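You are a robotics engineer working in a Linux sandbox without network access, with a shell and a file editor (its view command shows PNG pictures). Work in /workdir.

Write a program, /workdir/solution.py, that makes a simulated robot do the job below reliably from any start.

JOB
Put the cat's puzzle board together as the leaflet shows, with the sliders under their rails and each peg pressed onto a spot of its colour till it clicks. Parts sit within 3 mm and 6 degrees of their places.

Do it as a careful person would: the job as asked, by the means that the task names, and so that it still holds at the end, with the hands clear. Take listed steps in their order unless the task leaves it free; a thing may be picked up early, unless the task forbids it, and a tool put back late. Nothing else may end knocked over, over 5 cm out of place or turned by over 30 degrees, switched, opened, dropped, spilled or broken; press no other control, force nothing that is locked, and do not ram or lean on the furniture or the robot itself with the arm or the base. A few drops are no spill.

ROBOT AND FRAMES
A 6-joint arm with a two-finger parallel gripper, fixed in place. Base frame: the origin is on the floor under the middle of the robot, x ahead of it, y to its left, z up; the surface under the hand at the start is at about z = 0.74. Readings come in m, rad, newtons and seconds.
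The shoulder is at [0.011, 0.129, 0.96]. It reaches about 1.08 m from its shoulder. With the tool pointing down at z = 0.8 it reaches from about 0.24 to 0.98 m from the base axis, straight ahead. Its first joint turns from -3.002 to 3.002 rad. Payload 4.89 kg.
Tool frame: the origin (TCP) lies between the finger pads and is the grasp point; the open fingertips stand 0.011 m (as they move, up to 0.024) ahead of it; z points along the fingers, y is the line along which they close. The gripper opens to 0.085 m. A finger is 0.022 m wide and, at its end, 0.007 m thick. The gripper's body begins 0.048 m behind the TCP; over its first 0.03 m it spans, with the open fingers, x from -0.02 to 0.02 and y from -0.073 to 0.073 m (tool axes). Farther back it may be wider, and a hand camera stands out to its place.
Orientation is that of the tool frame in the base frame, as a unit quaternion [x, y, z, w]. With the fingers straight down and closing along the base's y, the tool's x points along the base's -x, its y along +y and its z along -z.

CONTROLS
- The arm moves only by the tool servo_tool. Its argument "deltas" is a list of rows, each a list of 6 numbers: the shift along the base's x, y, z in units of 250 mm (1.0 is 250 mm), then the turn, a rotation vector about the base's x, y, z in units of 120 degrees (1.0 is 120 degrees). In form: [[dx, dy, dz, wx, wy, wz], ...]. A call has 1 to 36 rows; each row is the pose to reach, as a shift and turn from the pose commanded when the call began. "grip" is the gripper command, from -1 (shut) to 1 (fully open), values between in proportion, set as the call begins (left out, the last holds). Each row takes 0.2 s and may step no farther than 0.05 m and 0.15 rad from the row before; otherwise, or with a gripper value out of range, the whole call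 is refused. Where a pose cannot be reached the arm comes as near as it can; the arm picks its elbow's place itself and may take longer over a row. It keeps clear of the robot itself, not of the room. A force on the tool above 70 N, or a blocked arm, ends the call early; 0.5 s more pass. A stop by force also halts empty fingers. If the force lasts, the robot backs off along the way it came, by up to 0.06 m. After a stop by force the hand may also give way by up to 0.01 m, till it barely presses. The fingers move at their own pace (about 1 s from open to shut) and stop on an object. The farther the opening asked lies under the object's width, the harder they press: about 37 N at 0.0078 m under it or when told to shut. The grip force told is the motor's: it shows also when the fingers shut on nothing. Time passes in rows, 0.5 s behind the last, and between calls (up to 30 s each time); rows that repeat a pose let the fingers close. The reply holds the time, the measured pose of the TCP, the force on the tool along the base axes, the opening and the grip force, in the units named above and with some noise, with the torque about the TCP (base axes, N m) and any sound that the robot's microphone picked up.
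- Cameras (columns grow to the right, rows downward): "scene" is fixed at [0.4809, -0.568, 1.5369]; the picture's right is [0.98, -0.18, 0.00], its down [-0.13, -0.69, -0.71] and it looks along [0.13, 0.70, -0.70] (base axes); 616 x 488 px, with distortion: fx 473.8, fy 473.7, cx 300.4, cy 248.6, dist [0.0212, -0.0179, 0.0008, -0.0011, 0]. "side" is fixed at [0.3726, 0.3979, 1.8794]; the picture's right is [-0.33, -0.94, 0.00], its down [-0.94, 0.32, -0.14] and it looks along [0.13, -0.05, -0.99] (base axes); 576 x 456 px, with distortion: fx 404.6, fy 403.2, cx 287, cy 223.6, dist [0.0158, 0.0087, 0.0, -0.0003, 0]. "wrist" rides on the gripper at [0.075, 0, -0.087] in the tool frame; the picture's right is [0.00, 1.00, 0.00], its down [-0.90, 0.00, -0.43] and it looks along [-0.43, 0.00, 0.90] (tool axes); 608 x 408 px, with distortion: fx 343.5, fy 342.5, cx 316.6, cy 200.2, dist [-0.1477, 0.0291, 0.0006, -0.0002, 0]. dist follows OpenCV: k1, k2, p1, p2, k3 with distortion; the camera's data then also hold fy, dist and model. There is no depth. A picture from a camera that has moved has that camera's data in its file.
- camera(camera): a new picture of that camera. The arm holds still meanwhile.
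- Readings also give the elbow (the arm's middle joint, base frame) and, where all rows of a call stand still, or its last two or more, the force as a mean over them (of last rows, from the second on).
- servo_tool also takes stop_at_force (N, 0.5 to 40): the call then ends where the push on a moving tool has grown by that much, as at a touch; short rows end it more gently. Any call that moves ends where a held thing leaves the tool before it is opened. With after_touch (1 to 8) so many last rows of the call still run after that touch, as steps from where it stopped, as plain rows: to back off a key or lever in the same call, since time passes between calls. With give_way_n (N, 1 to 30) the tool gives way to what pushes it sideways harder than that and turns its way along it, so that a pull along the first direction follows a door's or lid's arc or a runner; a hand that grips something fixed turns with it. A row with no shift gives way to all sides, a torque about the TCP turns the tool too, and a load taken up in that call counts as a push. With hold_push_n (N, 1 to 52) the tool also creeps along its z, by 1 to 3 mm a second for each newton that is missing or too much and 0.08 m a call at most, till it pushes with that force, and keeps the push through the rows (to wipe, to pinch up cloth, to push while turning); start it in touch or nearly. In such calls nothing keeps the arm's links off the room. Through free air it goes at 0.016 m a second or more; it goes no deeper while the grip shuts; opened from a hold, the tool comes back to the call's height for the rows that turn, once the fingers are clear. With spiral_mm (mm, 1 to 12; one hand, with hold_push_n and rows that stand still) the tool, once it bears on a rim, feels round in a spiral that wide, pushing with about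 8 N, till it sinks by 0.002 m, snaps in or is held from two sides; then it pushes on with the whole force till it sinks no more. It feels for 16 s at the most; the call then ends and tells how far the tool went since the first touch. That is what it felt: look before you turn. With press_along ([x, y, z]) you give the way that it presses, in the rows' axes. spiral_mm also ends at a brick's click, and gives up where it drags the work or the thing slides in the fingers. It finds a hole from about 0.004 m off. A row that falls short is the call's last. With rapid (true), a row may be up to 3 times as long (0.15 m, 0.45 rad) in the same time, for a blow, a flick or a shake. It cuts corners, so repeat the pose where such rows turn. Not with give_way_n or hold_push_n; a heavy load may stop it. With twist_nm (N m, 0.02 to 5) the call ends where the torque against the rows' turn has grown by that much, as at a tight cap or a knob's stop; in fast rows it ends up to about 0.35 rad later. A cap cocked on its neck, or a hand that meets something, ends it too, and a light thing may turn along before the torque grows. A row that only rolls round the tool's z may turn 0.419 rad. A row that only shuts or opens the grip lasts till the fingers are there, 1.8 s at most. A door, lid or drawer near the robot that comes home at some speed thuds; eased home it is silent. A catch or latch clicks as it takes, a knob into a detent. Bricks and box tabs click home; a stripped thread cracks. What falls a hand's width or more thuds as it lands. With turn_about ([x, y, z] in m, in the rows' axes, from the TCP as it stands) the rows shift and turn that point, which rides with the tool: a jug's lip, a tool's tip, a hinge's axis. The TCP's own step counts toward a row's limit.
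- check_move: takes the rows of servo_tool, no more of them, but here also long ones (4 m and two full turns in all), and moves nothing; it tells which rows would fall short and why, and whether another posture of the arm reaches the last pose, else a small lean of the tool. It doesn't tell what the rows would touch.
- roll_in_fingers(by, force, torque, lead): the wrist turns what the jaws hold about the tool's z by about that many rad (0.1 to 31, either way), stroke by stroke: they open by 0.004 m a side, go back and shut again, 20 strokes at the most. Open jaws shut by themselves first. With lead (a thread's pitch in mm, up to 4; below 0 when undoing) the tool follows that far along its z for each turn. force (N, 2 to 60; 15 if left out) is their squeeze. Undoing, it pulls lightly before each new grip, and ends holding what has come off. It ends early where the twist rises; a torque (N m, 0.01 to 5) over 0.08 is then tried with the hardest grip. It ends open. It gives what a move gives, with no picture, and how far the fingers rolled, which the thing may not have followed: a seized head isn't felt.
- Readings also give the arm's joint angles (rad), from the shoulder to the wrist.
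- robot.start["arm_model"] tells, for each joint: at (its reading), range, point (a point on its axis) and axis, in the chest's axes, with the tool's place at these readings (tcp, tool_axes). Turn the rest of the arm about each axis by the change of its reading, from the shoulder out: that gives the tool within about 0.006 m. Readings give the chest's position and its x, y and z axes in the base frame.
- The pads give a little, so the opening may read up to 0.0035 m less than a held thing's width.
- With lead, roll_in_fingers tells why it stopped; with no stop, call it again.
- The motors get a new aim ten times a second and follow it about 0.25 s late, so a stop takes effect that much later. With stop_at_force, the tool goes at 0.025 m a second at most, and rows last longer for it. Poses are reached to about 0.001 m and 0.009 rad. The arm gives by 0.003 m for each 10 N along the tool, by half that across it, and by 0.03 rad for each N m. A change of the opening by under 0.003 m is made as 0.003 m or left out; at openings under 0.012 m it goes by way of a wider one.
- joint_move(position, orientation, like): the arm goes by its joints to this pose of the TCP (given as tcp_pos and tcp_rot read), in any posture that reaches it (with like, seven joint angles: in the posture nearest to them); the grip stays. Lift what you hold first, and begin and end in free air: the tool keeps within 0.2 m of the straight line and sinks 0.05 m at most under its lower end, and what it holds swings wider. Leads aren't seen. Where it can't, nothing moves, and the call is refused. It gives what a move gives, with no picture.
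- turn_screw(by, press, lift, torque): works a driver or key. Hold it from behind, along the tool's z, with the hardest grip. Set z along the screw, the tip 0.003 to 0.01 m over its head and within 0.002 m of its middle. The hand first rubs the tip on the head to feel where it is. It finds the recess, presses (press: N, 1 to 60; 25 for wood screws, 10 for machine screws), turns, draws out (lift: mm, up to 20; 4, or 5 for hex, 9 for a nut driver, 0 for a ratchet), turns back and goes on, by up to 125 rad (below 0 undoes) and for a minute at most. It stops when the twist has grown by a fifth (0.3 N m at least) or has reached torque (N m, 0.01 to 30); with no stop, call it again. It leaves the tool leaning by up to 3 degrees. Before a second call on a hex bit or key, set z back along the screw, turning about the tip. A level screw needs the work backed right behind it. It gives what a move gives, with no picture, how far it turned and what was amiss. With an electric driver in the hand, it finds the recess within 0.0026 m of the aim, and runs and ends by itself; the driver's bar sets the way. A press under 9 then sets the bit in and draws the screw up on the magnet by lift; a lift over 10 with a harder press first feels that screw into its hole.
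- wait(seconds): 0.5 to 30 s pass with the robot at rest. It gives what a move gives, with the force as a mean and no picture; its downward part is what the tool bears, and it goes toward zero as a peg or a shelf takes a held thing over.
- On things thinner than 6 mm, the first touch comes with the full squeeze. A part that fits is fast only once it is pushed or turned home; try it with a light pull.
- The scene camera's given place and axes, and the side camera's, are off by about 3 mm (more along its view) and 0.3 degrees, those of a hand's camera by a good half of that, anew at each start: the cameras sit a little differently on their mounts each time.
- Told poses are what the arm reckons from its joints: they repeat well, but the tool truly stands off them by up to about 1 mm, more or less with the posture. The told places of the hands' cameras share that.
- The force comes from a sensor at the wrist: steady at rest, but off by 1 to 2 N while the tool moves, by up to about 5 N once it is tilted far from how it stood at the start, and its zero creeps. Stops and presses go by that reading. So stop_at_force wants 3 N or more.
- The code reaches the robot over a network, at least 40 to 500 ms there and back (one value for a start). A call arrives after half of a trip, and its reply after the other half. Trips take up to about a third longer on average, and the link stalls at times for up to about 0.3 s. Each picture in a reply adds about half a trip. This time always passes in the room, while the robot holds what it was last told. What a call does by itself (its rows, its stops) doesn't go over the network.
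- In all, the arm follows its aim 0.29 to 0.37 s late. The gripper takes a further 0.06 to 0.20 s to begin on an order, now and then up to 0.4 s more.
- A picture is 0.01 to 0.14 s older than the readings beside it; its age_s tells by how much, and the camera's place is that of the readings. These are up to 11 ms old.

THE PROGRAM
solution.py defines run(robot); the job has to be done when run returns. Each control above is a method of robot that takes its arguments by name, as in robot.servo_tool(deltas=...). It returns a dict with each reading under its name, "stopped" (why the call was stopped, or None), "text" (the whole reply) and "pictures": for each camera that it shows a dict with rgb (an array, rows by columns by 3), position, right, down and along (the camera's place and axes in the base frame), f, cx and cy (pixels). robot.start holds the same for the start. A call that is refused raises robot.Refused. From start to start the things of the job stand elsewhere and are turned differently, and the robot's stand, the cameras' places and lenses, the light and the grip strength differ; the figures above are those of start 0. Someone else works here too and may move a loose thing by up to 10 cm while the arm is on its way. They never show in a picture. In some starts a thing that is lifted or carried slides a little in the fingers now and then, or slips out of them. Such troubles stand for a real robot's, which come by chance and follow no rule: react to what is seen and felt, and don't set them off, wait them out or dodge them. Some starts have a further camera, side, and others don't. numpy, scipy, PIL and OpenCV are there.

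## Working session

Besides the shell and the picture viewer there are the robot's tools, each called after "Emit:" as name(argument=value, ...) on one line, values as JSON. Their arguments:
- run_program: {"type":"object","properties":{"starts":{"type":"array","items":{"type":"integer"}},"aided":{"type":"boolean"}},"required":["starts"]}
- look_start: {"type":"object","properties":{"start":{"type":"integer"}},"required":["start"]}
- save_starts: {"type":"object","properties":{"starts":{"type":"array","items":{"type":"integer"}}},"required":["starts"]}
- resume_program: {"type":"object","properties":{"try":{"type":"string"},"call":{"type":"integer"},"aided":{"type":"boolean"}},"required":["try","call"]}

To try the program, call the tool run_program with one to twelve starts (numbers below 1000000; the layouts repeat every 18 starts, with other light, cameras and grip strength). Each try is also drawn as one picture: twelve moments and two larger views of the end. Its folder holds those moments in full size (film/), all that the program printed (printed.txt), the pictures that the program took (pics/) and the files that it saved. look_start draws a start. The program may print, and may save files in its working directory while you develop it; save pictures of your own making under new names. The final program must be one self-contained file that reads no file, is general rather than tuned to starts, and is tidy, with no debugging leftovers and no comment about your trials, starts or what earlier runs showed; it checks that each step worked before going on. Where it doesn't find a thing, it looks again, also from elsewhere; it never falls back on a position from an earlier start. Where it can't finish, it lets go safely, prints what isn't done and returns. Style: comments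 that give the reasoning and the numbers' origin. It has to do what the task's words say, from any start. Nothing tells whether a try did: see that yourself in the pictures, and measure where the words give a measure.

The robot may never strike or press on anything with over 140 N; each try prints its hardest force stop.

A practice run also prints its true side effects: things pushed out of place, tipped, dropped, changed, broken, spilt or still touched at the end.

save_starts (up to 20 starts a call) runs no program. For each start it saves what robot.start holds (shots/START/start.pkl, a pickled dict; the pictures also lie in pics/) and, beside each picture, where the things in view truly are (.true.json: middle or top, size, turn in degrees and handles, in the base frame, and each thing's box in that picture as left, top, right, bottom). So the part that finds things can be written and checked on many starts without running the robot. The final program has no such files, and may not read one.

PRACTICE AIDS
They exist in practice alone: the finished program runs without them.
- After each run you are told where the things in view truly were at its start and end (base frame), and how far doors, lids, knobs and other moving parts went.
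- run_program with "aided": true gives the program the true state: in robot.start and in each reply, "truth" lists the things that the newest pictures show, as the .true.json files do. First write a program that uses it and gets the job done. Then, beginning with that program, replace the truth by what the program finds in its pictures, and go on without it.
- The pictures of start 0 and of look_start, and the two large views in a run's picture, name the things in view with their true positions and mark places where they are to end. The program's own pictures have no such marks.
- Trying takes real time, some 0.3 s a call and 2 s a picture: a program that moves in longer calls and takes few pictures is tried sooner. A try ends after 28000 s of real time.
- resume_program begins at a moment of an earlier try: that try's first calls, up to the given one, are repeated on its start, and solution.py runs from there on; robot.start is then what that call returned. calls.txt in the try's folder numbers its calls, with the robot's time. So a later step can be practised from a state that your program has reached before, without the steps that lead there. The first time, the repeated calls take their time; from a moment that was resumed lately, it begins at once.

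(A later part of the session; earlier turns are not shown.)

```bash
cd /workdir/dev; cat src/g_job.py
```

```text
# ---------------------------------------------------------------- the job

DOWN = np.diag([-1.0, 1, -1])  # fingers straight down, camera on the robot's side
OVERHEAD = TABLE + 0.34  # the tool's height for surveys: above the leaflet and anything else on a table
OVER_PARTS = 0.1  # the empty hand travels this high, so it clears even an upright that someone has moved
SLIDE = 24 * MM  # a part may slide down by about a pad's width (22 mm) in the jaws before it falls out
CARRY_GAP = SLIDE + 8 * MM
# Shifts in the board's frame at which a part is tried again. Under a firm push a peg's mouth finds its stud
# from about 1 mm off, and a drum has 1.2 mm of play at each end between its uprights.
PEG_HOPS = [heading(angle * DEG) * radius * MM
            for radius, first in ((1.3, 0), (2.4, 30)) for angle in range(first, 360, 60)]
DRUM_HOPS = [EX * shift * MM for shift in (1.5, -1.5, 3, -3)]
ROUNDS = 25  # moves and second looks allowed for each place; without setbacks it takes one to three


class Job:
    def __init__(self, robot):
        self.robot, self.arm, self.world, self.camera = robot, Arm(robot), World(), Camera()
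        self.hold = None  # the held part's pose in the tool frame
        self.empty = 0  # at a smaller opening than this the jaws have lost it
        self.doubt = None  # where something has gone wrong and needs a second look
        self.looks = 0  # second looks so far
        self.trying = None  # the tool's pose for the grip or the release that is under way

    # ------------------------------------------------------------ looking

    def cloud(self):
        """Points on all that moves with the tool; empty jaws open fully on the way, to clear the camera's view."""
        held = self.world.held
        if held:
            return np.vstack([hand_cloud(self.arm.opening), apply(self.hold, held.kind.skin[::3])])
        return hand_cloud(self.arm.opening, OPEN)

    def picture_from(self, goal, relief):
        """Travels to a pose, or to as near above it as there is room for, and takes a picture."""
        arm, held, cloud = self.arm, self.world.held, self.cloud()
        # A part is carried low and at 0.1 m/s, so that it doesn't get far if it slips out.
        options = {"gap": CARRY_GAP, "step": 0.021} if held else {"opening": OPEN, "floor": OVER_PARTS}
        arm.travel(arm.lifted(arm.reachable(goal), relief, cloud, 15 * MM), relief, cloud, pause=1, **options)
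        return self.picture()

    def picture(self):
        arm = self.arm
        view = View(self.robot.camera(camera="wrist")["pictures"]["wrist"], self.camera, arm.opening)
        arm.pose = pose(arm.pose[:3, 3], view.tool[:3, :3])
        arm.aim = turned(arm.aim, 0.3 * turn_between(arm.aim, arm.pose), arm.aim[:3, 3])
        if self.world.held:
            self.world.held.pose = view.tool @ self.hold
            view.fingers |= view.paint(self.world.held.pieces, grow=3)
        return view

    def overview(self, middle):
        """Six pictures from overhead that cover the table round a point."""
        self.arm.rise(max(OVERHEAD - self.arm.pose[2, 3], 0))
        side, nothing = np.sign(self.arm.pose[1, 3] - middle[1]) or 1, Relief(World())
        return [self.picture_from(pose((middle[0] + dx, middle[1] + side * dy, OVERHEAD), DOWN), nothing)
                for dx, dy in ((-0.17, 0.33), (-0.17, 0), (-0.17, -0.33), (0.03, -0.33), (0.03, 0), (0.03, 0.33))]

    def look_round(self, point, distance=0.32, rolls=(-85, 0, 85)):
        """Pictures of a point from several sides: the camera swings round as the tool rolls."""
        relief = Relief(self.world)
        goals = [pose(point - axes @ (LENS + distance * LENS_AXES[:, 2]), axes)
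                 for axes in (turn(EZ * roll * DEG) @ DOWN for roll in rolls)]
        last_joint = self.arm.linkage.solve(np.array([self.arm.aim, goals[0], goals[-1]]))[0][:, 5]
        order = 1 if abs(last_joint[1] - last_joint[0]) < abs(last_joint[2] - last_joint[0]) else -1
        return [self.picture_from(goal, relief) for goal in goals[::order]]

    def survey(self):
        """Finds the board, the table and the parts, and calibrates the hand camera on the board."""
        fixed = [View(picture, Camera()) for name, picture in self.robot.start["pictures"].items() if name != "wrist"]
        guess = find_board(fixed) if fixed else None
        middles = [np.array([0.75, y]) for y in (0, 0.4, -0.4)]  # three sweeps cover all that the arm reaches
        for middle in middles if guess is None else [guess[:3, 3]] + middles:
            self.camera.mount = np.eye(4)
            world = self.world = World()
            views = self.overview(middle)
            world.board = find_board(views)
            if world.board is None:
                continue
            world.map_table(views)
            close = self.look_round(world.board[:3, 3])
            rough = fit_board(world.board, close, [], reaches=(12, 8, 5))[0]
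            world.board = calibrate(self.camera, rough, views + close)
            note("survey", "", world.board, fit_board(world.board, close, [])[1], *self.camera.mount[:3, 3] / MM)
            if fit_board(world.board, close, [])[1] > 0.7:
                world.find_leaflet(views)  # more exactly, now that the camera is calibrated
                world.search(views + close)
                return
        raise Trouble("the board is nowhere to be seen")

    def look_again(self):
        """After a setback: looks at the board, frees the hand, looks round where it happened and, for what
        is still missing, further afield. Each time the camera stands a little differently."""
        arm, world = self.arm, self.world
        self.looks += 1
        swing = np.sin(2.4 * self.looks)  # steps by the golden angle never repeat
        rolls = np.array([-85, 0, 85]) + 25 * swing
        if world.held and arm.opening < self.empty:
            world.parts.remove(world.held)
            world.held = None
        if world.held:
            self.draw_off_board()
        arm.rise(np.clip(TABLE + 0.2 - arm.pose[2, 3], 0, 0.1))
        try:
            world.review_board(self.look_round(world.board[:3, 3], rolls=rolls))
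        except Trouble:
            world.review_board(self.overview(world.board[:3, 3]))
        if world.held:
            self.put_aside()
        views = self.look_round(np.r_[self.doubt[:2], TABLE], rolls=rolls)
        if world.on_board(self.doubt):
            world.review_board(views)
        world.update(views)
        if world.missing():
            views = self.overview(world.board[:3, 3] + (0.05 * swing, 0.15 * swing, 0))
            world.find_leaflet(views)
            world.update(views)
        self.doubt = None

    # ------------------------------------------------------------ taking and setting down

    def pick(self, part, move):
        """Takes a last look at the part, feels down round it and checks by the opening that the jaws have it."""
        arm, world = self.arm, self.world
        part.pose = move.start
        tool = part.pose @ move.grip
        world.update([self.picture_from(shifted(tool, -BACK * tool[:3, 2]), Relief(world))])
        if part not in world.parts or np.linalg.norm(part.pose[:3, 3] - move.start[:3, 3]) > 8 * MM:
            raise Trouble(f"the {part.kind.name} is no longer where it was")
        note("pick", part.kind.name, part.pose @ move.grip, tool)
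        tool, opening = part.pose @ move.grip, min(move.width + PLAY, OPEN)
        if Relief(world, without=[part]).headroom(apply(tool, hand_cloud(opening)), Relief.TIGHT) < -MM:
            raise Trouble(f"something is in the way of the {part.kind.name}")
        arm.set_jaws(opening)
        relief, cloud = Relief(world), hand_cloud(opening)
        arm.travel(arm.lifted(shifted(tool, EZ * 5 * MM), relief, cloud, 6 * MM), relief, cloud, gap=6 * MM)
        if arm.feel(tool, force=7) and arm.pose[2, 3] > tool[2, 3] + 2.5 * MM:
            raise Trouble(f"the fingers met something on the way to the {part.kind.name}")
        # About half of the full squeeze spares the cup's thin wall, and keeps a peg held by its ends from shooting out.
        on_ends = part.kind in PEGS and abs(move.grip[2, 1]) > 0.9
        asked = move.width - 4 * MM if part.kind is CUP else part.kind.height - 4 * MM if on_ends else 0
        self.empty = max(asked + MM, 0.6 * move.width - 3 * MM)
        arm.set_jaws(asked)
        if not self.empty < arm.opening < move.width + 3 * MM:
            arm.set_jaws(opening)
            raise Trouble(f"the jaws didn't get the {part.kind.name}")
        world.held, self.hold = part, inverse(arm.pose) @ part.pose
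        self.hold[1, 3] = inverse(move.grip)[1, 3]  # the jaws draw the part into their middle

    def draw_off_board(self):
        """Over the board, lifts the held part the first bit by feel: were it fast, the board would come with it."""
        arm, world, part = self.arm, self.world, self.world.held
        part.pose = arm.pose @ self.hold
        if not world.on_board(part.middle):
            return
        arm.ease()
        start = arm.aim
        if arm.feel(arm.reachable(shifted(start, EZ * 20 * MM)), force=4):
            arm.move(start)
            # A peg that holds fast over a stud of its colour has snapped on.
            studs = [place for place in world.open_places() if part.kind in PEGS and place.kind is part.kind and
                     np.linalg.norm((world.board @ place.pose - part.pose)[:3, 3]) < 8 * MM]
            self.let_go(next(iter(studs), None))
            if not part.place:  # it may have slid in the jaws, so only new pictures can tell where it is
                world.parts.remove(part)
            raise Trouble(f"the {part.kind.name} is fast to the board")

    def carry(self, T):
        """Brings the held part over pose T and looks at what is below; returns that view."""
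        arm, world, part = self.arm, self.world, self.world.held
        view = self.picture_from(shifted(T @ inverse(self.hold), EZ * HOVER), Relief(world))
        if arm.opening < self.empty:
            raise Trouble(f"the {part.kind.name} has slipped out")
        if world.on_board(T[:3, 3]):
            world.track_board([view])
        world.update([view])
        return view

    def let_go(self, place=None):
        """Opens the jaws and rises; the part stays where they held it, or in a place."""
        arm, world, part = self.arm, self.world, self.world.held
        part.pose, part.place = world.board @ place.pose if place else arm.pose @ self.hold, place
        world.held = None
        arm.set_jaws(min(arm.opening + PLAY + 2 * MM, OPEN))
        arm.rise(25 * MM)

    def set_down(self, T):
        arm, part = self.arm, self.world.held
        self.carry(T)
        if Relief(self.world).headroom(apply(T, part.kind.skin), Relief.TIGHT) < -2 * MM:
            raise Trouble("the free spot has been taken")
        # However the part may have shifted in the jaws, it or the fingers touch the table before they open.
        tool = T @ inverse(self.hold)
        room = apply(tool, hand_cloud(arm.opening))[:, 2].min() - TABLE
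        arm.feel(shifted(tool, -EZ * (room + 4 * MM)), force=5)
        note("down", "", arm.pose, tool)
        self.let_go()
        part.pose = T
        if part.kind.squat and T[2, 2] > 0.7:
            part.pose = part.kind.lying(turn(swing_to(T[:3, 2], EZ)) @ T[:3, :3], np.r_[part.middle[:2], TABLE])

    def put_aside(self):
        """Sets the held part down, so that it can be looked at and taken afresh."""
        part = self.world.held
        as_held = (inverse(self.hold)[None], np.array([self.arm.opening]), 0)
        move = Planner(self.arm.linkage, self.world, part, as_held).move_to_table(0, [part.pose], part.middle)
        if move is None:
            raise Trouble(f"there is no room to set the {part.kind.name} down")
        self.set_down(move.end)

    # ------------------------------------------------------------ putting in

    def tool_for(self, seat, offset):
        """The tool's pose that has the held part this far from its seat, both given in the board's frame."""
        return self.world.board @ shifted(seat, offset) @ inverse(self.hold)

    def slide_in(self, place, seat):
        """A slider comes down before the track's open end and goes along under the rails."""
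        arm, world, part = self.arm, self.world, self.world.held
        if not world.in_track(part):
            self.carry(world.board @ shifted(seat, place.way))
            if not arm.feel(self.tool_for(seat, place.way - EZ * 5 * MM), force=4):
                raise Trouble("the slider doesn't come down on the board")
        # It bears on the board now, which tells how it really sits in the jaws.
        offset = apply(inverse(world.board), (arm.pose @ self.hold)[:3, 3]) - seat[:3, 3]
        note("touch", offset / MM)
        self.hold = inverse(arm.pose) @ shifted(arm.pose @ self.hold, -EZ * offset[2])
        # It goes in half way up the 1.5 mm of play that it has under the rails.
        float_ = EZ * 0.7 * MM
        arm.follow([self.tool_for(seat, offset * EX + float_)])
        goal = self.tool_for(seat, float_)
        arm.feel(goal, force=6)
        note("slid", "", arm.pose, goal)
        self.let_go(place if np.linalg.norm(arm.pose[:3, 3] - goal[:3, 3]) < 2.5 * MM else None)

    def line_up(self, place, seat):
        """Brings the held part over its place; returns its seat, as the last look has it.

        Pegs and drums have to be true to a millimetre. Seen in one picture with what they go on, the
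        errors of the camera and the arm cancel.
        """
        world, part = self.world, self.world.held
        view = self.carry(world.board @ shifted(seat, place.way))
        self.arm.clicked = False
        if part.kind in DRUMS:
            upright = min((other for other in world.parts if other.kind is UPRIGHT and other.place),
                          key=lambda other: np.linalg.norm(other.middle - view.eye[:3, 3]))
            spread = [3 * MM, 3 * MM, 0, 0, 0, 0]
            T, agreement = fit_part(UPRIGHT, upright.pose, [view], world.solids(without=upright), spread)
            note("upright", "", T, upright.pose, agreement)
            if agreement > 0.5:
                seat = shifted(seat, (T - upright.pose)[:3, 3] @ world.board[:3, :3])
        if part.kind in PEGS + DRUMS:
            T, agreement = fit_held(part.kind, part.pose, view)
            shift = apply(T, part.kind.middle) - part.middle
            note("held", "", T, part.pose, agreement, *shift @ view.tool[:3, :3] / MM)
            if agreement < 0.55 or np.linalg.norm(shift) > 3 * MM:
                raise Trouble(f"the {part.kind.name} has shifted in the jaws")
            self.hold = shifted(self.hold, shift @ view.tool[:3, :3])
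        self.arm.move(self.tool_for(seat, place.way + EZ * HOVER))
        return seat

    def height(self, seat):
        """How far the held part is above its seat."""
        return self.arm.pose[2, 3] - self.tool_for(seat, 0 * EZ)[2, 3]

    def lower(self, seat, shift=0 * EZ, force=5):
        """Lowers the held part over its seat till it bears on something."""
        if not self.arm.feel(self.tool_for(seat, shift - EZ * (8 * MM + force * GIVE)), force=force):
            raise Trouble(f"the {self.world.held.kind.name} meets nothing at its place")
        note("touch", "", self.arm.pose, self.tool_for(seat, 0 * EZ))

    def hop_in(self, seat, hops, height, force):
        """Lowers the held part, here and then at each of the hops, till it gets below a height over its seat.
        Dragging it round in a spiral would swing it in the jaws."""
        arm, hops = self.arm, list(hops)
        self.lower(seat, force=force)
        while self.height(seat) > height and not arm.clicked:
            if not hops:
                raise Trouble(f"the {self.world.held.kind.name} doesn't find its way in")
            hop, up = hops.pop(0), EZ * 5 * MM
            arm.follow([shifted(arm.aim, up), self.tool_for(seat, hop + EZ * self.height(seat) + up)])
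            self.lower(seat, hop, force)

    def hang_in(self, place, seat):
        """A drum goes down between two uprights till its axle lies in their notches."""
        self.hop_in(self.line_up(place, seat), DRUM_HOPS, 3 * MM, force=5)
        self.let_go(place)

    def sink_in(self, place, seat):
        """The pin, an upright, a cup or a cover goes into its hole."""
        arm, seat = self.arm, self.line_up(place, seat)
        self.lower(seat)
        first, depth = self.height(seat), place.way[2]
        if first > 2.5 * MM:
            # It stands on the rim, or it has slid down in the jaws and is in already.
            arm.push(10, spiral_mm=3)
            last = self.height(seat)
            note("pushed", round(last / MM, 1))
            if arm.opening < self.empty:
                raise Trouble(f"the {place.kind.name} has slipped out")
            sunk = last < max(depth - 8 * MM, 3 * MM) or first - last > 0.6 * depth
            if not (sunk or (last < SLIDE and arm.is_caught())):
                raise Trouble(f"the {place.kind.name} doesn't find its way in")
        self.let_go(place)

    def snap_on(self, place, seat):
        """A peg stands 9.5 mm high on top of its stud, and 6 mm high once its mouth is over it."""
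        arm, peg, seat = self.arm, self.world.held, self.line_up(place, seat)
        self.hop_in(seat, PEG_HOPS, 8 * MM, force=18)
        if self.height(seat) < 1.5 * MM and not arm.clicked:
            raise Trouble(f"the {peg.kind.name} has missed its stud")
        # Aiming 12 mm too deep makes some 30 N; beyond that the peg only slides in the jaws.
        arm.feel(shifted(arm.aim, -EZ * (self.height(seat) + 12 * MM)), force=40)
        note("pressed", arm.clicked, arm.pose, self.tool_for(seat, 0 * EZ))
        if arm.clicked:
            self.let_go(place)
        else:
            self.let_go()
            peg.pose = self.world.board @ place.pose
            self.press(peg, place)

    def press(self, peg, place):
        """Presses on a peg's head with the shut fingers, which can't slide down it as the open ones do."""
        arm = self.arm
        axes = arm.aim[:3, :3]
        tool = pose(apply(peg.pose, EZ * peg.kind.height) - axes[:, 2] * tip_lead(0), axes)
        arm.move(shifted(tool, EZ * 25 * MM))
        arm.set_jaws(0)
        arm.feel(shifted(tool, -EZ * 5 * MM), force=6)
        note("head", "", arm.pose, tool)
        if arm.pose[2, 3] > tool[2, 3] - 2 * MM:  # any lower, and there is no peg under them
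            arm.push(52)  # the most that the robot holds; a push fit may take 45 N
        note("head pressed", arm.clicked, arm.pose, tool)
        peg.place = place if arm.clicked else None
        arm.rise(25 * MM)

    # ------------------------------------------------------------ the steps in their order

    def choose(self, place):
        """The part to take next and its move. If others box it in, one of those has to go first."""
        world, linkage = self.world, self.arm.linkage
        loose = [part for part in world.parts if not part.place]
        # The nearest first; but one that has fallen on the board is in the way there, so it goes before all.
        wanted = [part for part in loose if part.kind is place.kind]
        wanted.sort(key=lambda part: np.linalg.norm(part.middle - self.arm.pose[:3, 3]) - world.on_board(part.middle))
        for part in wanted:
            move = Planner(linkage, world, part).first_move(place)
            if move:
                return part, move
        for part in wanted:
            ends = np.array([part.middle, (world.board @ place.pose)[:3, 3]])
            gaps = {other: np.linalg.norm(other.middle - ends, axis=1).min()
                    for other in loose if other is not part and not world.in_track(other)}
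            others = sorted((other for other in gaps if gaps[other] < 0.15), key=gaps.get)
            # The nearest few whose absence opens a route; the last of them is certainly in the way.
            count = next((n for n in range(1, len(others) + 1)
                          if Planner(linkage, world, part, without=others[:n]).first_move(place)), 0)
            for other in others[:count][::-1]:
                move = Planner(linkage, world, other).clearing_move()
                if move:
                    return other, move
        raise Trouble(f"no {place.kind.name} can be " + ("got at" if wanted else "found"))

    def advance(self, place):
        """Makes one move towards filling a place."""
        world = self.world
        part, move = self.choose(place)
        note("move", part.kind.name, move)
        kind, seat = part.kind, inverse(world.board) @ move.end
        put_in = (self.slide_in if kind in SLIDERS else self.snap_on if kind in PEGS else
                  self.hang_in if kind in DRUMS else self.sink_in)
        self.trying = move.start @ move.grip
        self.pick(part, move)
        if not world.in_track(part):
            self.draw_off_board()
        self.trying = move.end @ move.grip
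        if not move.last:
            self.set_down(move.end)
            return
        put_in(place, seat)
        views = self.look_round(part.middle, 0.19, (-50, 50))
        world.track_board(views)
        if part.place:
            world.check_seat(part, views)
        if not part.place:
            raise Trouble(f"the {part.kind.name} doesn't sit in its place")

    def work(self):
        """Fills the places in their order, and checks the whole board once more at the end."""
        self.survey()
        world, rounds = self.world, Counter()
        if world.missing():
            self.doubt = world.board[:3, 3]
        while True:
            place = next(iter(world.open_places()), None)
            rounds[place] += 1
            self.trying = None
            if rounds[place] > ROUNDS:
                raise Trouble("too many setbacks")
            try:
                if self.doubt is not None:
                    self.look_again()
                elif place:
                    self.advance(place)
                else:
                    world.review_board(self.look_round(world.board[:3, 3], 0.3))
                    if not world.open_places():
                        return
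                    self.doubt = world.board[:3, 3]
            except Trouble as why:
                print("Setback:", why)
                self.doubt = self.arm.pose[:3, 3]
                world.failed += [] if self.trying is None else [self.trying]

    def leave(self):
        """Ends with the jaws empty and the hand well above everything."""
        arm = self.arm
        if self.world.held:
            try:
                self.put_aside()
            except Trouble:
                arm.feel(shifted(arm.aim, EZ * (TABLE - arm.aim[2, 3])), force=5)
                arm.set_jaws(min(arm.opening + PLAY, OPEN))
        arm.rise(max(OVERHEAD - arm.pose[2, 3], 0))


def run(robot):
    job = Job(robot)
    for stage in job.work, job.leave:
        try:
            stage()
        except Trouble as why:
            print("Stopped:", why)
    left = [place.kind.name for place in job.world.open_places()]
    print("Not put in: " + ", ".join(left) if left else "The puzzle is put together.")
```

```bash
cd /workdir/dev; cat debug.py lib.py pix.py t32.py t33.py; cat rep.py tr.py ends.py meas.py; ls /workdir/runs; nproc
```

```text
# ======== development only ========
import pickle as _pk
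np.set_printoptions(precision=1, suppress=True, linewidth=200)
_LOG = []
_print = print


def print(*a, **k):
    if str(a[0]).startswith(("Stopped", "Not put", "The puzzle")):
        _print(*a, **k)
    with open("trace.txt", "a") as f:
        _print(*a, **k, file=f)


_STATE = {"t": 0, "n": 0, "job": None, "truth": {}}
_tilt = lambda T, s=-1: round(float(np.degrees(np.arccos(np.clip(s * T[2, 2], -1, 1)))))


def note(tag, what="", A=None, B=None, *more):
    r = lambda ms: [round(float(m), 2) for m in ms]
    if isinstance(A, Move):
        print(f"\n== {what} t={_STATE['t']} call {_STATE['n']} cost {A.cost:.1f} w {A.width*1000:.0f} tilt {_tilt(A.start@A.grip)}>{_tilt(A.end@A.grip)} last {A.last} at {np.round(A.start[:3,3]*1000)}")
    elif A is not None and np.ndim(B) == 2:
        print(f"  # {tag} {what} d={(A[:3,3]-B[:3,3])*1000} r={np.degrees(turn_between(B,A))}", *r(more))
    elif A is not None:
        print(f"  # {tag} {what} at {A[:3,3]*1000} tilt {_tilt(A,1)}", *r((B,) + more))
    else:
        print("  #", tag, what)


def _same(kind, t):
    return all(x in t["name"] for x in kind.name.split()) and not (kind is CUP and "cover" in t["name"])


class _Spy:
    def __init__(s, r):
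        s.r, s.start, s.Refused = r, r.start, r.Refused

    def __getattr__(s, name):
        f = getattr(s.r, name)

        def call(**k):
            try:
                r = f(**k)
            except s.r.Refused as e:
                print("  REFUSED", e)
                raise
            _STATE["n"] += 1
            j = _STATE["job"]
            if name == "camera":
                w = j.world
                _LOG.append(dict(n=_STATE["n"], cam=k["camera"], opening=j.arm.opening, truth=r.get("truth"), board=w.board, mount=j.camera.mount,
                                 leaflet=w.leaflet, parts=[(KINDS.index(p.kind), p.pose, PLACES.index(p.place) if p.place else None) for p in w.parts],
                                 held=(KINDS.index(w.held.kind), j.hold) if w.held else None, held_i=w.parts.index(w.held) if w.held else None))
                _pk.dump(_LOG, open("log.pkl", "wb"))
                _pk.dump((np.packbits(w.table), np.packbits(w.tall)), open("maps.pkl", "wb"))
                print(f"  {_STATE['n']} picture")
                if w.held and r.get("truth"):
                    T = j.arm.pose @ j.hold
                    c = apply(T, w.held.kind.middle)
                    ts = [t for t in r["truth"] if _same(w.held.kind, t)]
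                    if ts:
                        t = min(ts, key=lambda t: np.linalg.norm(c - t["centre"]))
                        print(f"  # TRUE held {w.held.kind.name} d={(t['centre']-c)*1000} in tool {(t['centre']-c)@j.arm.pose[:3,:3]*1000} tilt {t['tilt']} for {_tilt(T,1)}")
            else:
                _STATE["t"] = r["time"]
                known = ("time", "tcp_", "ft_force", "wrist_torque", "opening", "finger_force", "joint", "elbow", "chest", "truth")
                extra = " | ".join(l for l in r["text"].splitlines() if not l.startswith(known))[:330]
                if "heard" in extra and "keys" not in _STATE:
                    _STATE["keys"] = 1
                    print("  KEYS", list(r), r.get("heard"))
                o = {a: (round(b, 2) if isinstance(b, float) else b) for a, b in k.items() if a not in ("deltas", "press_along")}
                print(f"  {_STATE['n']} t={r['time']} rows {len(k.get('deltas', []))} {o or ''} p={np.array(r['tcp_pos'])*1000} F={r['ft_force']} o={r['opening']*1000:.1f}/{r['finger_force']} {extra}")
            return r
        return call


_init = Job.__init__


def _spy_init(self, robot):
    _STATE["job"] = self
    _init(self, _Spy(robot))


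Job.__init__ = _spy_init
import glob,pickle,time,sys
_src=''.join(open(f).read() for f in sorted(glob.glob('/workdir/dev/src/*.py')))+'\nVERBOSE=[0]\n'+open('/workdir/dev/debug.py').read().split('def _same')[0].replace('r = lambda ms','if not VERBOSE[0]: return\n    r = lambda ms')
open('/workdir/dev/_all.py','w').write(_src.replace('def print(','def _unused('))
sys.path.insert(0,'/workdir/dev')
from _all import *
np.set_printoptions(precision=3,suppress=True,linewidth=200)
PAL=np.array([(0,0,0),(90,130,110),(230,210,170),(120,60,40),(255,255,255),(130,130,140),(25,25,25),(200,90,60),(255,0,0),(255,255,0),(0,60,255),(0,255,255),(255,140,0),(0,220,0),(170,0,255)],np.uint8)
def loadp(run): return pickle.load(open(f'/workdir/runs/{run}/pics.pkl','rb'))
def mkviews(P):
    cams={k:Camera() for k in('scene','side','wrist')}
    return cams,[View(c,cams[c['cam']],c['opening'] if c['cam']=='wrist' else None) for c in P]
def grid(ims,n,name='/workdir/dev/v/p.png',s=1):
    h=max(i.shape[0] for i in ims);w=max(i.shape[1] for i in ims)
    ims=[np.pad(i.astype(np.uint8),((0,h-i.shape[0]),(0,w-i.shape[1]),(0,0))) for i in ims]
    while len(ims)%n: ims.append(ims[0]*0)
    im=np.vstack([np.hstack(ims[k:k+n]) for k in range(0,len(ims),n)])
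    cv2.imwrite(name,cv2.resize(im,None,fx=s,fy=s,interpolation=cv2.INTER_AREA if s<1 else cv2.INTER_CUBIC)[:,:,::-1])
def draw(im,v,pieces,col=(255,0,255)):
    m=v.paint(pieces).astype(np.uint8);im[(cv2.dilate(m,np.ones((3,3),np.uint8))-m)>0]=col
import json,os
from PIL import Image
class Run:
    def __init__(s,name):
        s.dir=f'/workdir/runs/{name}';s.log={e['n']:e for e in pickle.load(open(s.dir+'/log.pkl','rb'))};s.cam=Camera()
        fs=sorted((f for f in glob.glob(s.dir+'/pics/*.json') if not f.split('/')[-1].startswith('000_') and 'true' not in f),key=lambda f:int(f.split('/')[-1].split('_')[0]))
        assert len(fs)==len(s.log),(len(fs),len(s.log))
        s.files=dict(zip(sorted(s.log),[f[:-5] for f in fs]))
        for n in sorted(s.log)[:3]: s.view(n)
    def pic(s,n):
        f=s.files[n];c=json.load(open(f+'.json'));c['rgb']=np.array(Image.open(f+'.png').convert('RGB'));return c
    def view(s,n):
        e=s.log[n];s.cam.mount=e['mount'];c=s.pic(n);v=View(c,s.cam,e['opening']);v.raw=c['rgb'];return v
    def world(s,n):
        e=s.log[n];w=World();w.board,w.leaflet=e['board'],e['leaflet']
        for i,T,pl in e['parts']:
            p=Part(KINDS[i],T);p.place=None if pl is None else PLACES[pl];w.parts.append(p)
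        if os.path.exists(s.dir+'/maps.pkl'): w.table,w.tall=[np.unpackbits(m)[:w.table.size].reshape(w.table.shape)>0 for m in pickle.load(open(s.dir+'/maps.pkl','rb'))]
        if e.get('held_i') is not None: w.held=w.parts[e['held_i']]
        return w
def show_edges(v,kind,T,reach=5,s=2,box=None,solids=()):
    im=cv2.resize(v.raw,None,fx=s,fy=s,interpolation=cv2.INTER_CUBIC)
    pts,nr,out=part_edges(v,kind.pieces,kind.colours,solids,T,reach);px=v.project(pts)
    for p,n,o in zip(px,nr,out):
        cv2.circle(im,tuple(np.int32((p+.5)*s)),1,(255,0,255) if np.isfinite(o) else (255,0,0),-1)
        if np.isfinite(o) and abs(o)>1.3: cv2.circle(im,tuple(np.int32((p+n*o+.5)*s)),1,(255,255,255),-1)
    return im if box is None else im[box[1]*s:box[3]*s,box[0]*s:box[2]*s]
"""Collects labelled pixels from the survey pictures of all runs (parts' poses from a traced run of the same layout)."""
from lib import *
import json
def load(p):
    j=json.load(open(p[:-4]+'.json')); j['rgb']=np.array(Image.open(p).convert('RGB')); return j
def wrists(d): return sorted(glob.glob(d+'/pics/*_wrist.png'),key=lambda p:int(p.split('/')[-1].split('_')[0]))
def layouts():
    L={}
    for d in sorted(glob.glob('/workdir/runs/0*_start*')):
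        if not os.path.exists(d+'/log.pkl') or int(d.split('/')[-1][:3]) not in (9,10,15,23): continue
        log=pickle.load(open(d+'/log.pkl','rb'))
        if len(log)<10 or len(log[9]['parts'])!=19+0 and len(log[9]['parts'])!=sum(1 for _ in PLACES): continue
        L[int(d.split('start')[1])%18]=log[9]
    return L
def runs():
    R={}
    for d in sorted(glob.glob('/workdir/runs/0*_start*')):
        if len(wrists(d))>=10 and int(d.split('/')[-1][:3]) not in (11,12,13,14,16,17,18,19,20) and int(d.split('/')[-1][:3])>=9: R[int(d.split('start')[1])]=d
    return R
if __name__=='__main__':
    L=layouts(); print(sorted(L), len(PLACES)); out={}
    for s,d in runs().items():
        if s%18 not in L: continue
        e=L[s%18]; cam=Camera(); rows=[]
        for k,p in enumerate(wrists(d)[1:10]):
            v=View(load(p),cam,0.085); truth=np.zeros(v.labels.shape,np.uint8)
            items=[(np.linalg.norm(T[:3,3]-v.eye[:3,3]),[apply(T,q) for q in KINDS[i].pieces],KINDS[i].colours[0]) for i,T,_ in e['parts']]
            truth[v.paint([apply(e['board'],block((-158,158),(-98,98),(24,)))])]=WOOD
            truth[v.paint([apply(e['board'],q) for q in MARKS],grow=2)]=0
            for _,pcs,c in sorted(items,key=lambda t:-t[0]):
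                truth[v.paint(pcs,grow=3)]=0; truth[cv2.erode(v.paint(pcs).astype(np.uint8),disc(3))>0]=c
            truth[cv2.erode((v.labels==BENCH).astype(np.uint8),disc(3))>0]=BENCH
            truth[v.fingers]=0
            for c in range(1,15):
                px=v.rgb[truth==c]
                if len(px):
                    px=px[np.random.default_rng(0).permutation(len(px))[:(150 if c<3 else 1+len(px)//6)]]
                    rows.append(np.c_[px,np.full(len(px),c),np.full(len(px),k),np.tile(cam.cast,(len(px),1))])
        out[s]=np.vstack(rows).astype(np.float32)
    pickle.dump(out,open('pix.pkl','wb')); print(len(out))
from lib import *
P=pickle.load(open('pix.pkl','rb'))
for s,a in sorted(P.items(),key=lambda kv:np.median(kv[1][:,7])):
    L=np.log(a[:,:3]+6); h=np.c_[L[:,0]-L[:,1],L[:,2]-L[:,1]]-a[:,5:7]
    f=lambda c,q=50:'%5.2f,%5.2f'%tuple(np.percentile(h[a[:,3]==c],q,axis=0)) if (a[:,3]==c).any() else ' '*11
    print('%6d %.2f'%(s,np.median(a[:,7])),'wood',f(WOOD),'yel',f(YELLOW),'y90',f(YELLOW,90),'or',f(ORANGE),'teal',f(TEAL),'red',f(RED),'woodrgb',np.median(a[a[:,3]==WOOD,:3],0).round())
from pix import *
L=layouts(); rows=[]
for d in sorted(glob.glob('/workdir/shots/*')):
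    s=int(d.split('/')[-1])
    if s%18 not in L: continue
    st=pickle.load(open(d+'/start.pkl','rb')); e=L[s%18]; cam=Camera(); v=View(st['pictures']['scene'],cam)
    m=v.paint([apply(e['board'],block((-150,150),(-25,92),(24,)))])&~v.paint([apply(e['board'],q) for q in MARKS],grow=1)
    Lg=np.log(v.rgb[m]+6); h=np.median(np.c_[Lg[:,0]-Lg[:,1],Lg[:,2]-Lg[:,1],Lg.mean(1)],0)-cam.cast
    rows.append((h[0],s,h,cam.cast))
rows.sort(key=lambda r:r[0]); print(len(rows))
for r in rows[:12]+rows[-8:]: print(r[1],r[1]%18,r[2],r[3])
print(np.percentile([r[0] for r in rows],[5,25,50,75,95]))
import os,sys,glob,re
for d in sorted(glob.glob(f'/workdir/runs/{sys.argv[1]}_start*'),key=lambda d:int(d.split('start')[1])):
    L=[l for f in ('/trace.txt','/printed.txt') if os.path.exists(d+f) for l in open(d+f).read().splitlines()]
    ts=[l for l in L if ' t=' in l]
    print('##',d.split('/')[-1],'moves',sum(l.startswith('==') for l in L),re.search(r't=\S+',ts[-1])[0] if ts else '', 'snaps',sum('heard: snap' in l for l in L),'heads',sum('# head pressed' in l for l in L))
    cur='';n='';last=None
    for l in L:
        if l.startswith('=='): cur=l.split(' t=')[0][3:]
        m=re.match(r'  (\d+) ',l)
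        if m: n=m[1]
        if l.startswith(('Setback','Stopped','Not put','The puzzle','Trace','  REFUSED')) or 'Error' in l: 
            if (cur,l)!=last: print('   ',n,cur,'|',l[:150].replace('Setback: ',''))
            last=(cur,l)
import sys,re,os,glob
d=glob.glob(f'/workdir/runs/{sys.argv[1]}')[0];a,b=int(sys.argv[2]),int(sys.argv[3]);n=0
f=d+'/trace.txt' if os.path.exists(d+'/trace.txt') else d+'/printed.txt'
for l in open(f).read().splitlines():
    m=re.match(r'  (\d+) ',l)
    if m: n=int(m[1])
    if a<=n<=b and l.strip() and '# presence' not in l and not re.match(r'  # new .* 0\.[0-5]\d? \S+ \S+$',l):
        l=re.sub(r'mean force: \[.*?\]','',l);l=re.sub(r'; the commanded pose.*','',l);l=l.replace('the force on the tool changed by as much as was asked','FORCE').replace('it sank and bears again, or is held from two sides','SANK').replace('stopped in row','row').replace('the tool went since the first touch','went').replace("'stop_at_force'",'saf').replace("'",'')
        l=re.sub(r'\s+',' ',l)
        if len(sys.argv)>4 and (not re.search(sys.argv[4],l)): continue
        print(l[:220] if m or len(sys.argv)<=4 else f'({n}) '+l[:200])
"""Montage of the last close-ups of a run, and an independent fit of all six pegs' heights."""
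import sys,glob,json,cv2,numpy as np
sys.path.insert(0,'/workdir')
import solution as S
from PIL import Image
run=sys.argv[1]; tiles=[]
def load(p):
    j=json.load(open(p[:-4]+'.json')); j=dict(j); j['rgb']=np.array(Image.open(p).convert('RGB')); return j
for d in sorted(glob.glob(f'/workdir/runs/{run}_start*'),key=lambda d:int(d.split('start')[1])):
    ps=sorted(glob.glob(d+'/pics/*_wrist.png'),key=lambda p:int(p.split('/')[-1].split('_')[0]))
    cam=S.Camera(); first=[S.View(load(p),cam,0.085) for p in ps[1:10]]; ps=ps[-3:]
    S.calibrate(cam,S.fit_board(S.find_board(first[:6]),first[6:],[],reaches=(12,8,5))[0],first)
    views=[S.View(load(p),cam,0.085) for p in ps]
    B=S.find_board(views)
    seats=lambda B:[S.apply(B@pl.pose,pc) for pl in S.PLACES for pc in pl.kind.pieces]
    for _ in range(2): B,ag,_n=S.fit_board(B,views,seats(B),reaches=(12,8,5,3))
    out=[]
    for pl in S.PLACES:
        if pl.kind in S.PEGS:
            solids=[(B,S.BOARD_PLANES)]+[(B@q.pose,q.kind.planes) for q in S.PLACES if q is not pl]
            fits=[S.fit_part(pl.kind,S.shifted(B@pl.pose,S.EZ*z),views,solids,[.004,.004,.006,0,0,0]) for z in (0,.006)]
            T,a=max(fits,key=lambda f:f[1]); e=(S.inverse(B)@T-pl.pose)[:3,3]*1000
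            out.append(f'{np.hypot(*e[:2]):.1f}/{e[2]:+.1f}({a:.1f})')
    print(d.split('/')[-1],f'board {ag:.2f}',' '.join(out))
    v=views[1]; px=v.project(S.apply(B,S.block((-165,165),(-105,105),(0,100))))
    x0,y0=np.maximum(px.min(0).astype(int),0); x1,y1=px.max(0).astype(int)
    im=load(ps[1])['rgb'][y0:y1,x0:x1]; s=min(420/im.shape[1],320/im.shape[0]); im=cv2.resize(im,None,fx=s,fy=s,interpolation=cv2.INTER_CUBIC)
    t=np.zeros((320,420,3),np.uint8); t[:im.shape[0],:im.shape[1]]=im[:320,:420]
    cv2.putText(t,d.split('start')[1],(4,20),0,0.7,(255,255,0),2); tiles.append(t)
while len(tiles)%3: tiles.append(tiles[0]*0)
Image.fromarray(np.vstack([np.hstack(tiles[i:i+3]) for i in range(0,len(tiles),3)])).save(f'/workdir/dev/v/ends_{run}.png')
import sys,numpy as np
sys.path.insert(0,'/workdir')
import solution as S
# per start: board x y yaw | red yellow blue pin 3 uprights green purple cup cover cup cover orange teal (x y, mm)
K=[*S.SLIDERS,S.PIN,*[S.UPRIGHT]*3,S.DRUMS[1],S.DRUMS[0],S.CUP,S.COVER,S.CUP,S.COVER,S.PEGS[1],S.PEGS[0]]
for l in open(sys.argv[1]):
    v=np.array(l.split(),float); P=v[4:].reshape(-1,2)-v[1:3]; best=None
    for a in np.radians(v[3]+np.linspace(-.5,.5,11)):   # the yaw is told to a whole degree only
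        Q=P@np.array([[np.cos(a),-np.sin(a)],[np.sin(a),np.cos(a)]])
        e=np.array([min(np.linalg.norm(q-p.pose[:2,3]*1000) for p in S.PLACES if p.kind is k) for q,k in zip(Q,K)])
        if best is None or (e**2).sum()<(best**2).sum(): best=e
    print(int(v[0]),'worst %.1f mm (%s)'%(best.max(),K[best.argmax()].name),'sliders',best[:3].round(1))
002_start0
003_start0
004_start0
005_start0
006_start10
006_start12
006_start13
006_start14
006_start16
006_start17
006_start2
006_start4
006_start5
006_start6
006_start7
006_start9
007_start17
008_start0
008_start1
008_start11
008_start14
008_start15
008_start3
008_start4
008_start7
008_start8
008_start9
009_start0
009_start10
009_start11
009_start12
009_start13
009_start14
009_start16
009_start2
009_start4
009_start5
009_start6
009_start8
010_start1
010_start10
010_start11
010_start12
010_start13
010_start15
010_start17
010_start18
010_start2
010_start3
010_start7
010_start9
011_start10
012_start17
013_start9
014_start18
015_start22
015_start23
015_start24
015_start26
015_start27
015_start28
015_start32
015_start34
015_start35
015_start36
015_start38
015_start43
016_start28
017_start28
018_start27
019_start27
020_start27
021_start100
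021_start101
021_start102
021_start103
021_start104
021_start105
021_start106
021_start107
021_start108
021_start109
021_start110
021_start111
022_start112
022_start113
022_start114
022_start115
022_start116
022_start117
022_start2018
022_start3019
022_start40020
022_start51021
022_start612022
022_start723023
023_start112
023_start51021
023_start723023
024_start723023
025_start723023
026_start112
2
```

```bash
cd /workdir/dev; cp -r src src_022; python t32.py; python t33.py
```

```text
   104 4.65 wood  0.37,-0.11 yel  0.38,-1.07 y90  0.41,-0.90 or  0.78,-0.83 teal -1.13, 0.12 red  1.59, 0.13 woodrgb [171. 160. 132.]
    43 4.66 wood  0.35,-0.11 yel  0.35,-1.08 y90  0.41,-0.94 or  0.81,-0.93 teal -1.09, 0.15 red  1.38, 0.15 woodrgb [195. 172. 125.]
612022 4.71 wood  0.34,-0.08 yel  0.35,-1.13 y90  0.41,-0.82 or  0.73,-0.82 teal -1.04, 0.13 red  1.42, 0.13 woodrgb [190. 170. 136.]
    17 4.72 wood  0.35,-0.10 yel  0.36,-1.04 y90  0.43,-0.91 or  0.79,-0.88 teal -1.07, 0.12 red  1.43, 0.15 woodrgb [198. 182. 151.]
   100 4.73 wood  0.35,-0.10 yel  0.35,-1.07 y90  0.44,-0.81 or  0.73,-0.82 teal -1.09, 0.13 red  1.46, 0.13 woodrgb [196. 176. 136.]
     4 4.73 wood  0.29,-0.08 yel  0.30,-1.20 y90  0.39,-0.97 or  0.69,-0.90 teal -1.08, 0.15 red  1.41, 0.13 woodrgb [200. 184. 140.]
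    35 4.74 wood  0.32,-0.06 yel  0.33,-1.01 y90  0.38,-0.82 or  0.74,-0.89 teal -1.06, 0.13 red  1.35, 0.14 woodrgb [189. 174. 140.]
 40020 4.75 wood  0.33,-0.09 yel  0.34,-1.10 y90  0.44,-0.92 or  0.72,-0.87 teal -1.03, 0.16 red  1.39, 0.13 woodrgb [201. 182. 133.]
   114 4.76 wood  0.35,-0.10 yel  0.36,-1.07 y90  0.46,-0.88 or  0.75,-0.85 teal -1.04, 0.14 red  1.43, 0.14 woodrgb [198. 183. 144.]
    34 4.76 wood  0.27,-0.05 yel  0.28,-1.05 y90  0.37,-0.86 or  0.64,-0.87 teal -1.04, 0.14 red  1.31, 0.12 woodrgb [197. 178. 134.]
    28 4.78 wood  0.31,-0.06 yel  0.31,-1.02 y90  0.39,-0.77 or  0.66,-0.82 teal -1.07, 0.13 red  1.39, 0.12 woodrgb [188. 175. 147.]
    10 4.78 wood  0.33,-0.09 yel  0.34,-1.04 y90  0.42,-0.86 or  0.71,-0.81 teal -1.05, 0.13 red  1.49, 0.12 woodrgb [208. 185. 147.]
    26 4.79 wood  0.34,-0.10 yel  0.34,-0.99 y90  0.37,-0.85 or  0.72,-0.85 teal -1.13, 0.14 red  1.35, 0.15 woodrgb [195. 183. 142.]
   110 4.79 wood  0.32,-0.05 yel  0.32,-1.04 y90  0.40,-0.84 or  0.69,-0.88 teal -1.00, 0.15 red  1.37, 0.14 woodrgb [197. 185. 148.]
    16 4.79 wood  0.29,-0.07 yel  0.30,-1.07 y90  0.37,-0.87 or  0.66,-0.86 teal -1.06, 0.14 red  1.33, 0.14 woodrgb [200. 183. 146.]
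    13 4.80 wood  0.34,-0.10 yel  0.35,-1.18 y90  0.46,-0.97 or  0.73,-0.84 teal -1.13, 0.15 red  1.44, 0.13 woodrgb [225. 195. 142.]
    23 4.81 wood  0.31,-0.06 yel  0.32,-1.02 y90  0.41,-0.82 or  0.68,-0.83 teal -1.03, 0.14 red  1.45, 0.11 woodrgb [195. 183. 151.]
    11 4.82 wood  0.29,-0.06 yel  0.30,-0.96 y90  0.39,-0.83 or  0.63,-0.82 teal -1.01, 0.12 red  1.27, 0.16 woodrgb [195. 178. 150.]
   102 4.82 wood  0.30,-0.03 yel  0.30,-0.96 y90  0.36,-0.79 or  0.68,-0.88 teal -1.07, 0.13 red  1.45, 0.10 woodrgb [196. 179. 143.]
   106 4.83 wood  0.28,-0.04 yel  0.28,-1.01 y90  0.37,-0.80 or  0.62,-0.85 teal -1.00, 0.14 red  1.30, 0.12 woodrgb [199. 185. 148.]
     2 4.83 wood  0.31,-0.07 yel  0.32,-1.06 y90  0.42,-0.84 or  0.68,-0.85 teal -1.01, 0.13 red  1.38, 0.14 woodrgb [199. 187. 157.]
   103 4.83 wood  0.33,-0.06 yel  0.34,-1.11 y90  0.41,-0.93 or  0.68,-0.82 teal -1.09, 0.14 red  1.39, 0.13 woodrgb [214. 195. 155.]
    22 4.83 wood  0.30,-0.05 yel  0.31,-1.09 y90  0.37,-0.89 or  0.66,-0.84 teal -1.02, 0.13 red  1.36, 0.12 woodrgb [205. 190. 155.]
   117 4.84 wood  0.32,-0.08 yel  0.31,-1.01 y90  0.39,-0.81 or  0.69,-0.80 teal -1.01, 0.14 red  1.55, 0.06 woodrgb [213. 196. 150.]
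   111 4.85 wood  0.33,-0.07 yel  0.34,-0.97 y90  0.41,-0.85 or  0.78,-0.86 teal -1.04, 0.11 red  1.51, 0.12 woodrgb [208. 193. 163.]
     1 4.85 wood  0.32,-0.09 yel  0.35,-1.31 y90  0.42,-1.08 or  0.70,-0.83 teal -1.06, 0.13 red  1.34, 0.15 woodrgb [209. 190. 150.]
    32 4.86 wood  0.33,-0.07 yel  0.33,-1.00 y90  0.38,-0.80 or  0.62,-0.79 teal -1.00, 0.11 red  1.42, 0.12 woodrgb [197. 186. 161.]
   113 4.87 wood  0.30,-0.06 yel  0.31,-1.02 y90  0.41,-0.81 or  0.67,-0.84 teal -1.03, 0.14 red  1.43, 0.11 woodrgb [207. 190. 159.]
   112 4.88 wood  0.30,-0.05 yel  0.31,-1.09 y90  0.37,-0.87 or  0.64,-0.85 teal -1.04, 0.14 red  1.37, 0.12 woodrgb [203. 197. 166.]
  2018 4.89 wood  0.25,-0.02 yel  0.25,-0.98 y90  0.37,-0.71 or  0.53,-0.84 teal -0.94, 0.13 red  1.23, 0.11 woodrgb [190. 178. 151.]
   115 4.90 wood  0.30,-0.06 yel  0.30,-0.93 y90  0.34,-0.74 or  0.65,-0.86 teal -1.01, 0.13 red  1.25, 0.15 woodrgb [213. 193. 155.]
   109 4.90 wood  0.34,-0.07 yel  0.36,-1.26 y90  0.43,-1.05 or  0.69,-0.83 teal -1.04, 0.13 red  1.30, 0.15 woodrgb [223. 198. 152.]
    18 4.90 wood  0.29,-0.05 yel  0.29,-1.09 y90  0.34,-0.90 or  0.67,-0.85 teal -1.01, 0.13 red  1.31, 0.13 woodrgb [216. 197. 159.]
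     9 4.91 wood  0.25,-0.06 yel  0.26,-1.06 y90  0.35,-0.88 or  0.62,-0.82 teal -1.02, 0.14 red  1.54, 0.07 woodrgb [211. 200. 162.]
    36 4.92 wood  0.27,-0.04 yel  0.27,-1.00 y90  0.31,-0.72 or  0.60,-0.83 teal -0.98, 0.13 red  1.26, 0.12 woodrgb [210. 191. 157.]
   101 4.92 wood  0.30,-0.06 yel  0.31,-0.97 y90  0.38,-0.79 or  0.62,-0.82 teal -0.99, 0.14 red  1.26, 0.15 woodrgb [224. 204. 161.]
     8 4.93 wood  0.24,-0.04 yel  0.24,-0.95 y90  0.27,-0.76 or  0.56,-0.85 teal -1.04, 0.15 red  1.22, 0.12 woodrgb [218. 200. 146.]
   108 4.95 wood  0.31,-0.05 yel  0.31,-0.97 y90  0.34,-0.74 or  0.64,-0.82 teal -0.99, 0.10 red  1.33, 0.12 woodrgb [214. 202. 171.]
    27 4.96 wood  0.26,-0.03 yel  0.27,-0.94 y90  0.33,-0.65 or  0.55,-0.76 teal -0.95, 0.13 red  1.45, 0.06 woodrgb [219. 206. 171.]
  3019 4.96 wood  0.33,-0.08 yel  0.34,-1.10 y90  0.42,-0.89 or  0.67,-0.81 teal -1.08, 0.13 red  1.39, 0.14 woodrgb [242. 225. 187.]
723023 4.97 wood  0.25, 0.01 yel  0.25,-0.88 y90  0.28,-0.58 or  0.54,-0.84 teal -0.92, 0.14 red  1.17, 0.08 woodrgb [216. 200. 162.]
     5 4.99 wood  0.29,-0.03 yel  0.29,-0.88 y90  0.36,-0.53 or  0.57,-0.80 teal -0.94, 0.12 red  1.26, 0.09 woodrgb [216. 202. 170.]
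    12 4.99 wood  0.26,-0.04 yel  0.26,-1.02 y90  0.35,-0.87 or  0.67,-0.91 teal -1.05, 0.15 red  1.44, 0.10 woodrgb [239. 220. 165.]
    24 5.00 wood  0.28,-0.03 yel  0.28,-0.92 y90  0.35,-0.71 or  0.57,-0.81 teal -0.92, 0.12 red  1.21, 0.12 woodrgb [220. 200. 166.]
     0 5.00 wood  0.33,-0.07 yel  0.33,-1.01 y90  0.36,-0.84 or  0.72,-0.80 teal -1.01, 0.10 red  1.35, 0.14 woodrgb [234. 220. 193.]
     3 5.01 wood  0.25,-0.01 yel  0.26,-0.87 y90  0.31,-0.62 or  0.57,-0.86 teal -0.91, 0.13 red  1.34, 0.08 woodrgb [217. 204. 171.]
 51021 5.02 wood  0.29,-0.05 yel  0.29,-0.94 y90  0.33,-0.82 or  0.61,-0.77 teal -1.00, 0.11 red  1.49, 0.09 woodrgb [221. 210. 184.]
    38 5.03 wood  0.27,-0.04 yel  0.28,-0.96 y90  0.37,-0.76 or  0.56,-0.81 teal -0.94, 0.10 red  1.24, 0.13 woodrgb [220. 209. 185.]
    14 5.04 wood  0.28,-0.02 yel  0.27,-0.94 y90  0.30,-0.74 or  0.54,-0.76 teal -1.00, 0.11 red  1.33, 0.08 woodrgb [212. 207. 181.]
     6 5.05 wood  0.28,-0.03 yel  0.28,-0.92 y90  0.37,-0.72 or  0.55,-0.79 teal -0.92, 0.11 red  1.19, 0.12 woodrgb [216. 201. 173.]
     7 5.05 wood  0.25,-0.03 yel  0.25,-0.94 y90  0.29,-0.69 or  0.60,-0.89 teal -0.99, 0.14 red  1.17, 0.13 woodrgb [230. 217. 179.]
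   107 5.06 wood  0.30,-0.03 yel  0.30,-0.87 y90  0.34,-0.72 or  0.60,-0.83 teal -0.95, 0.11 red  1.21, 0.12 woodrgb [232. 218. 192.]
   116 5.14 wood  0.19, 0.00 yel  0.19,-0.55 y90  0.21,-0.31 or  0.36,-0.56 teal -0.91, 0.09 red  0.96, 0.07 woodrgb [222. 211. 186.]
112
287 17 [0.218 0.001 0.333] [-0.173 -0.198  5.126]
116 8 [ 0.238 -0.026  0.231] [-0.202 -0.125  5.081]
244 10 [ 0.24  -0.025  0.299] [-0.163 -0.165  4.944]
208 10 [ 0.241 -0.013  0.299] [-0.155 -0.206  5.018]
214 16 [ 0.249 -0.048  0.299] [-0.165 -0.181  4.932]
256 4 [ 0.255 -0.024  0.329] [-0.178 -0.185  4.969]
246 12 [ 0.264 -0.012  0.346] [-0.176 -0.222  4.951]
269 17 [ 0.264 -0.053  0.391] [-0.126 -0.247  4.907]
202 4 [ 0.266 -0.009  0.314] [-0.205 -0.179  4.911]
200 2 [ 0.267 -0.044  0.385] [-0.13  -0.261  4.841]
250 16 [ 0.269 -0.015  0.338] [-0.185 -0.212  4.937]
3 3 [ 0.277 -0.026  0.359] [-0.217 -0.147  4.916]
215 17 [ 0.378 -0.112  0.499] [-0.267 -0.158  4.589]
276 6 [ 0.38  -0.11   0.491] [-0.245 -0.175  4.661]
253 1 [ 0.382 -0.143  0.451] [-0.225 -0.244  4.578]
278 8 [ 0.387 -0.135  0.449] [-0.277 -0.105  4.713]
210 12 [ 0.394 -0.122  0.477] [-0.316 -0.09   4.642]
270 0 [ 0.394 -0.117  0.472] [-0.325 -0.074  4.667]
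104 14 [ 0.413 -0.132  0.48 ] [-0.333 -0.073  4.653]
298 10 [ 0.415 -0.123  0.5  ] [-0.333 -0.146  4.633]
[0.26  0.304 0.332 0.355 0.381]
```

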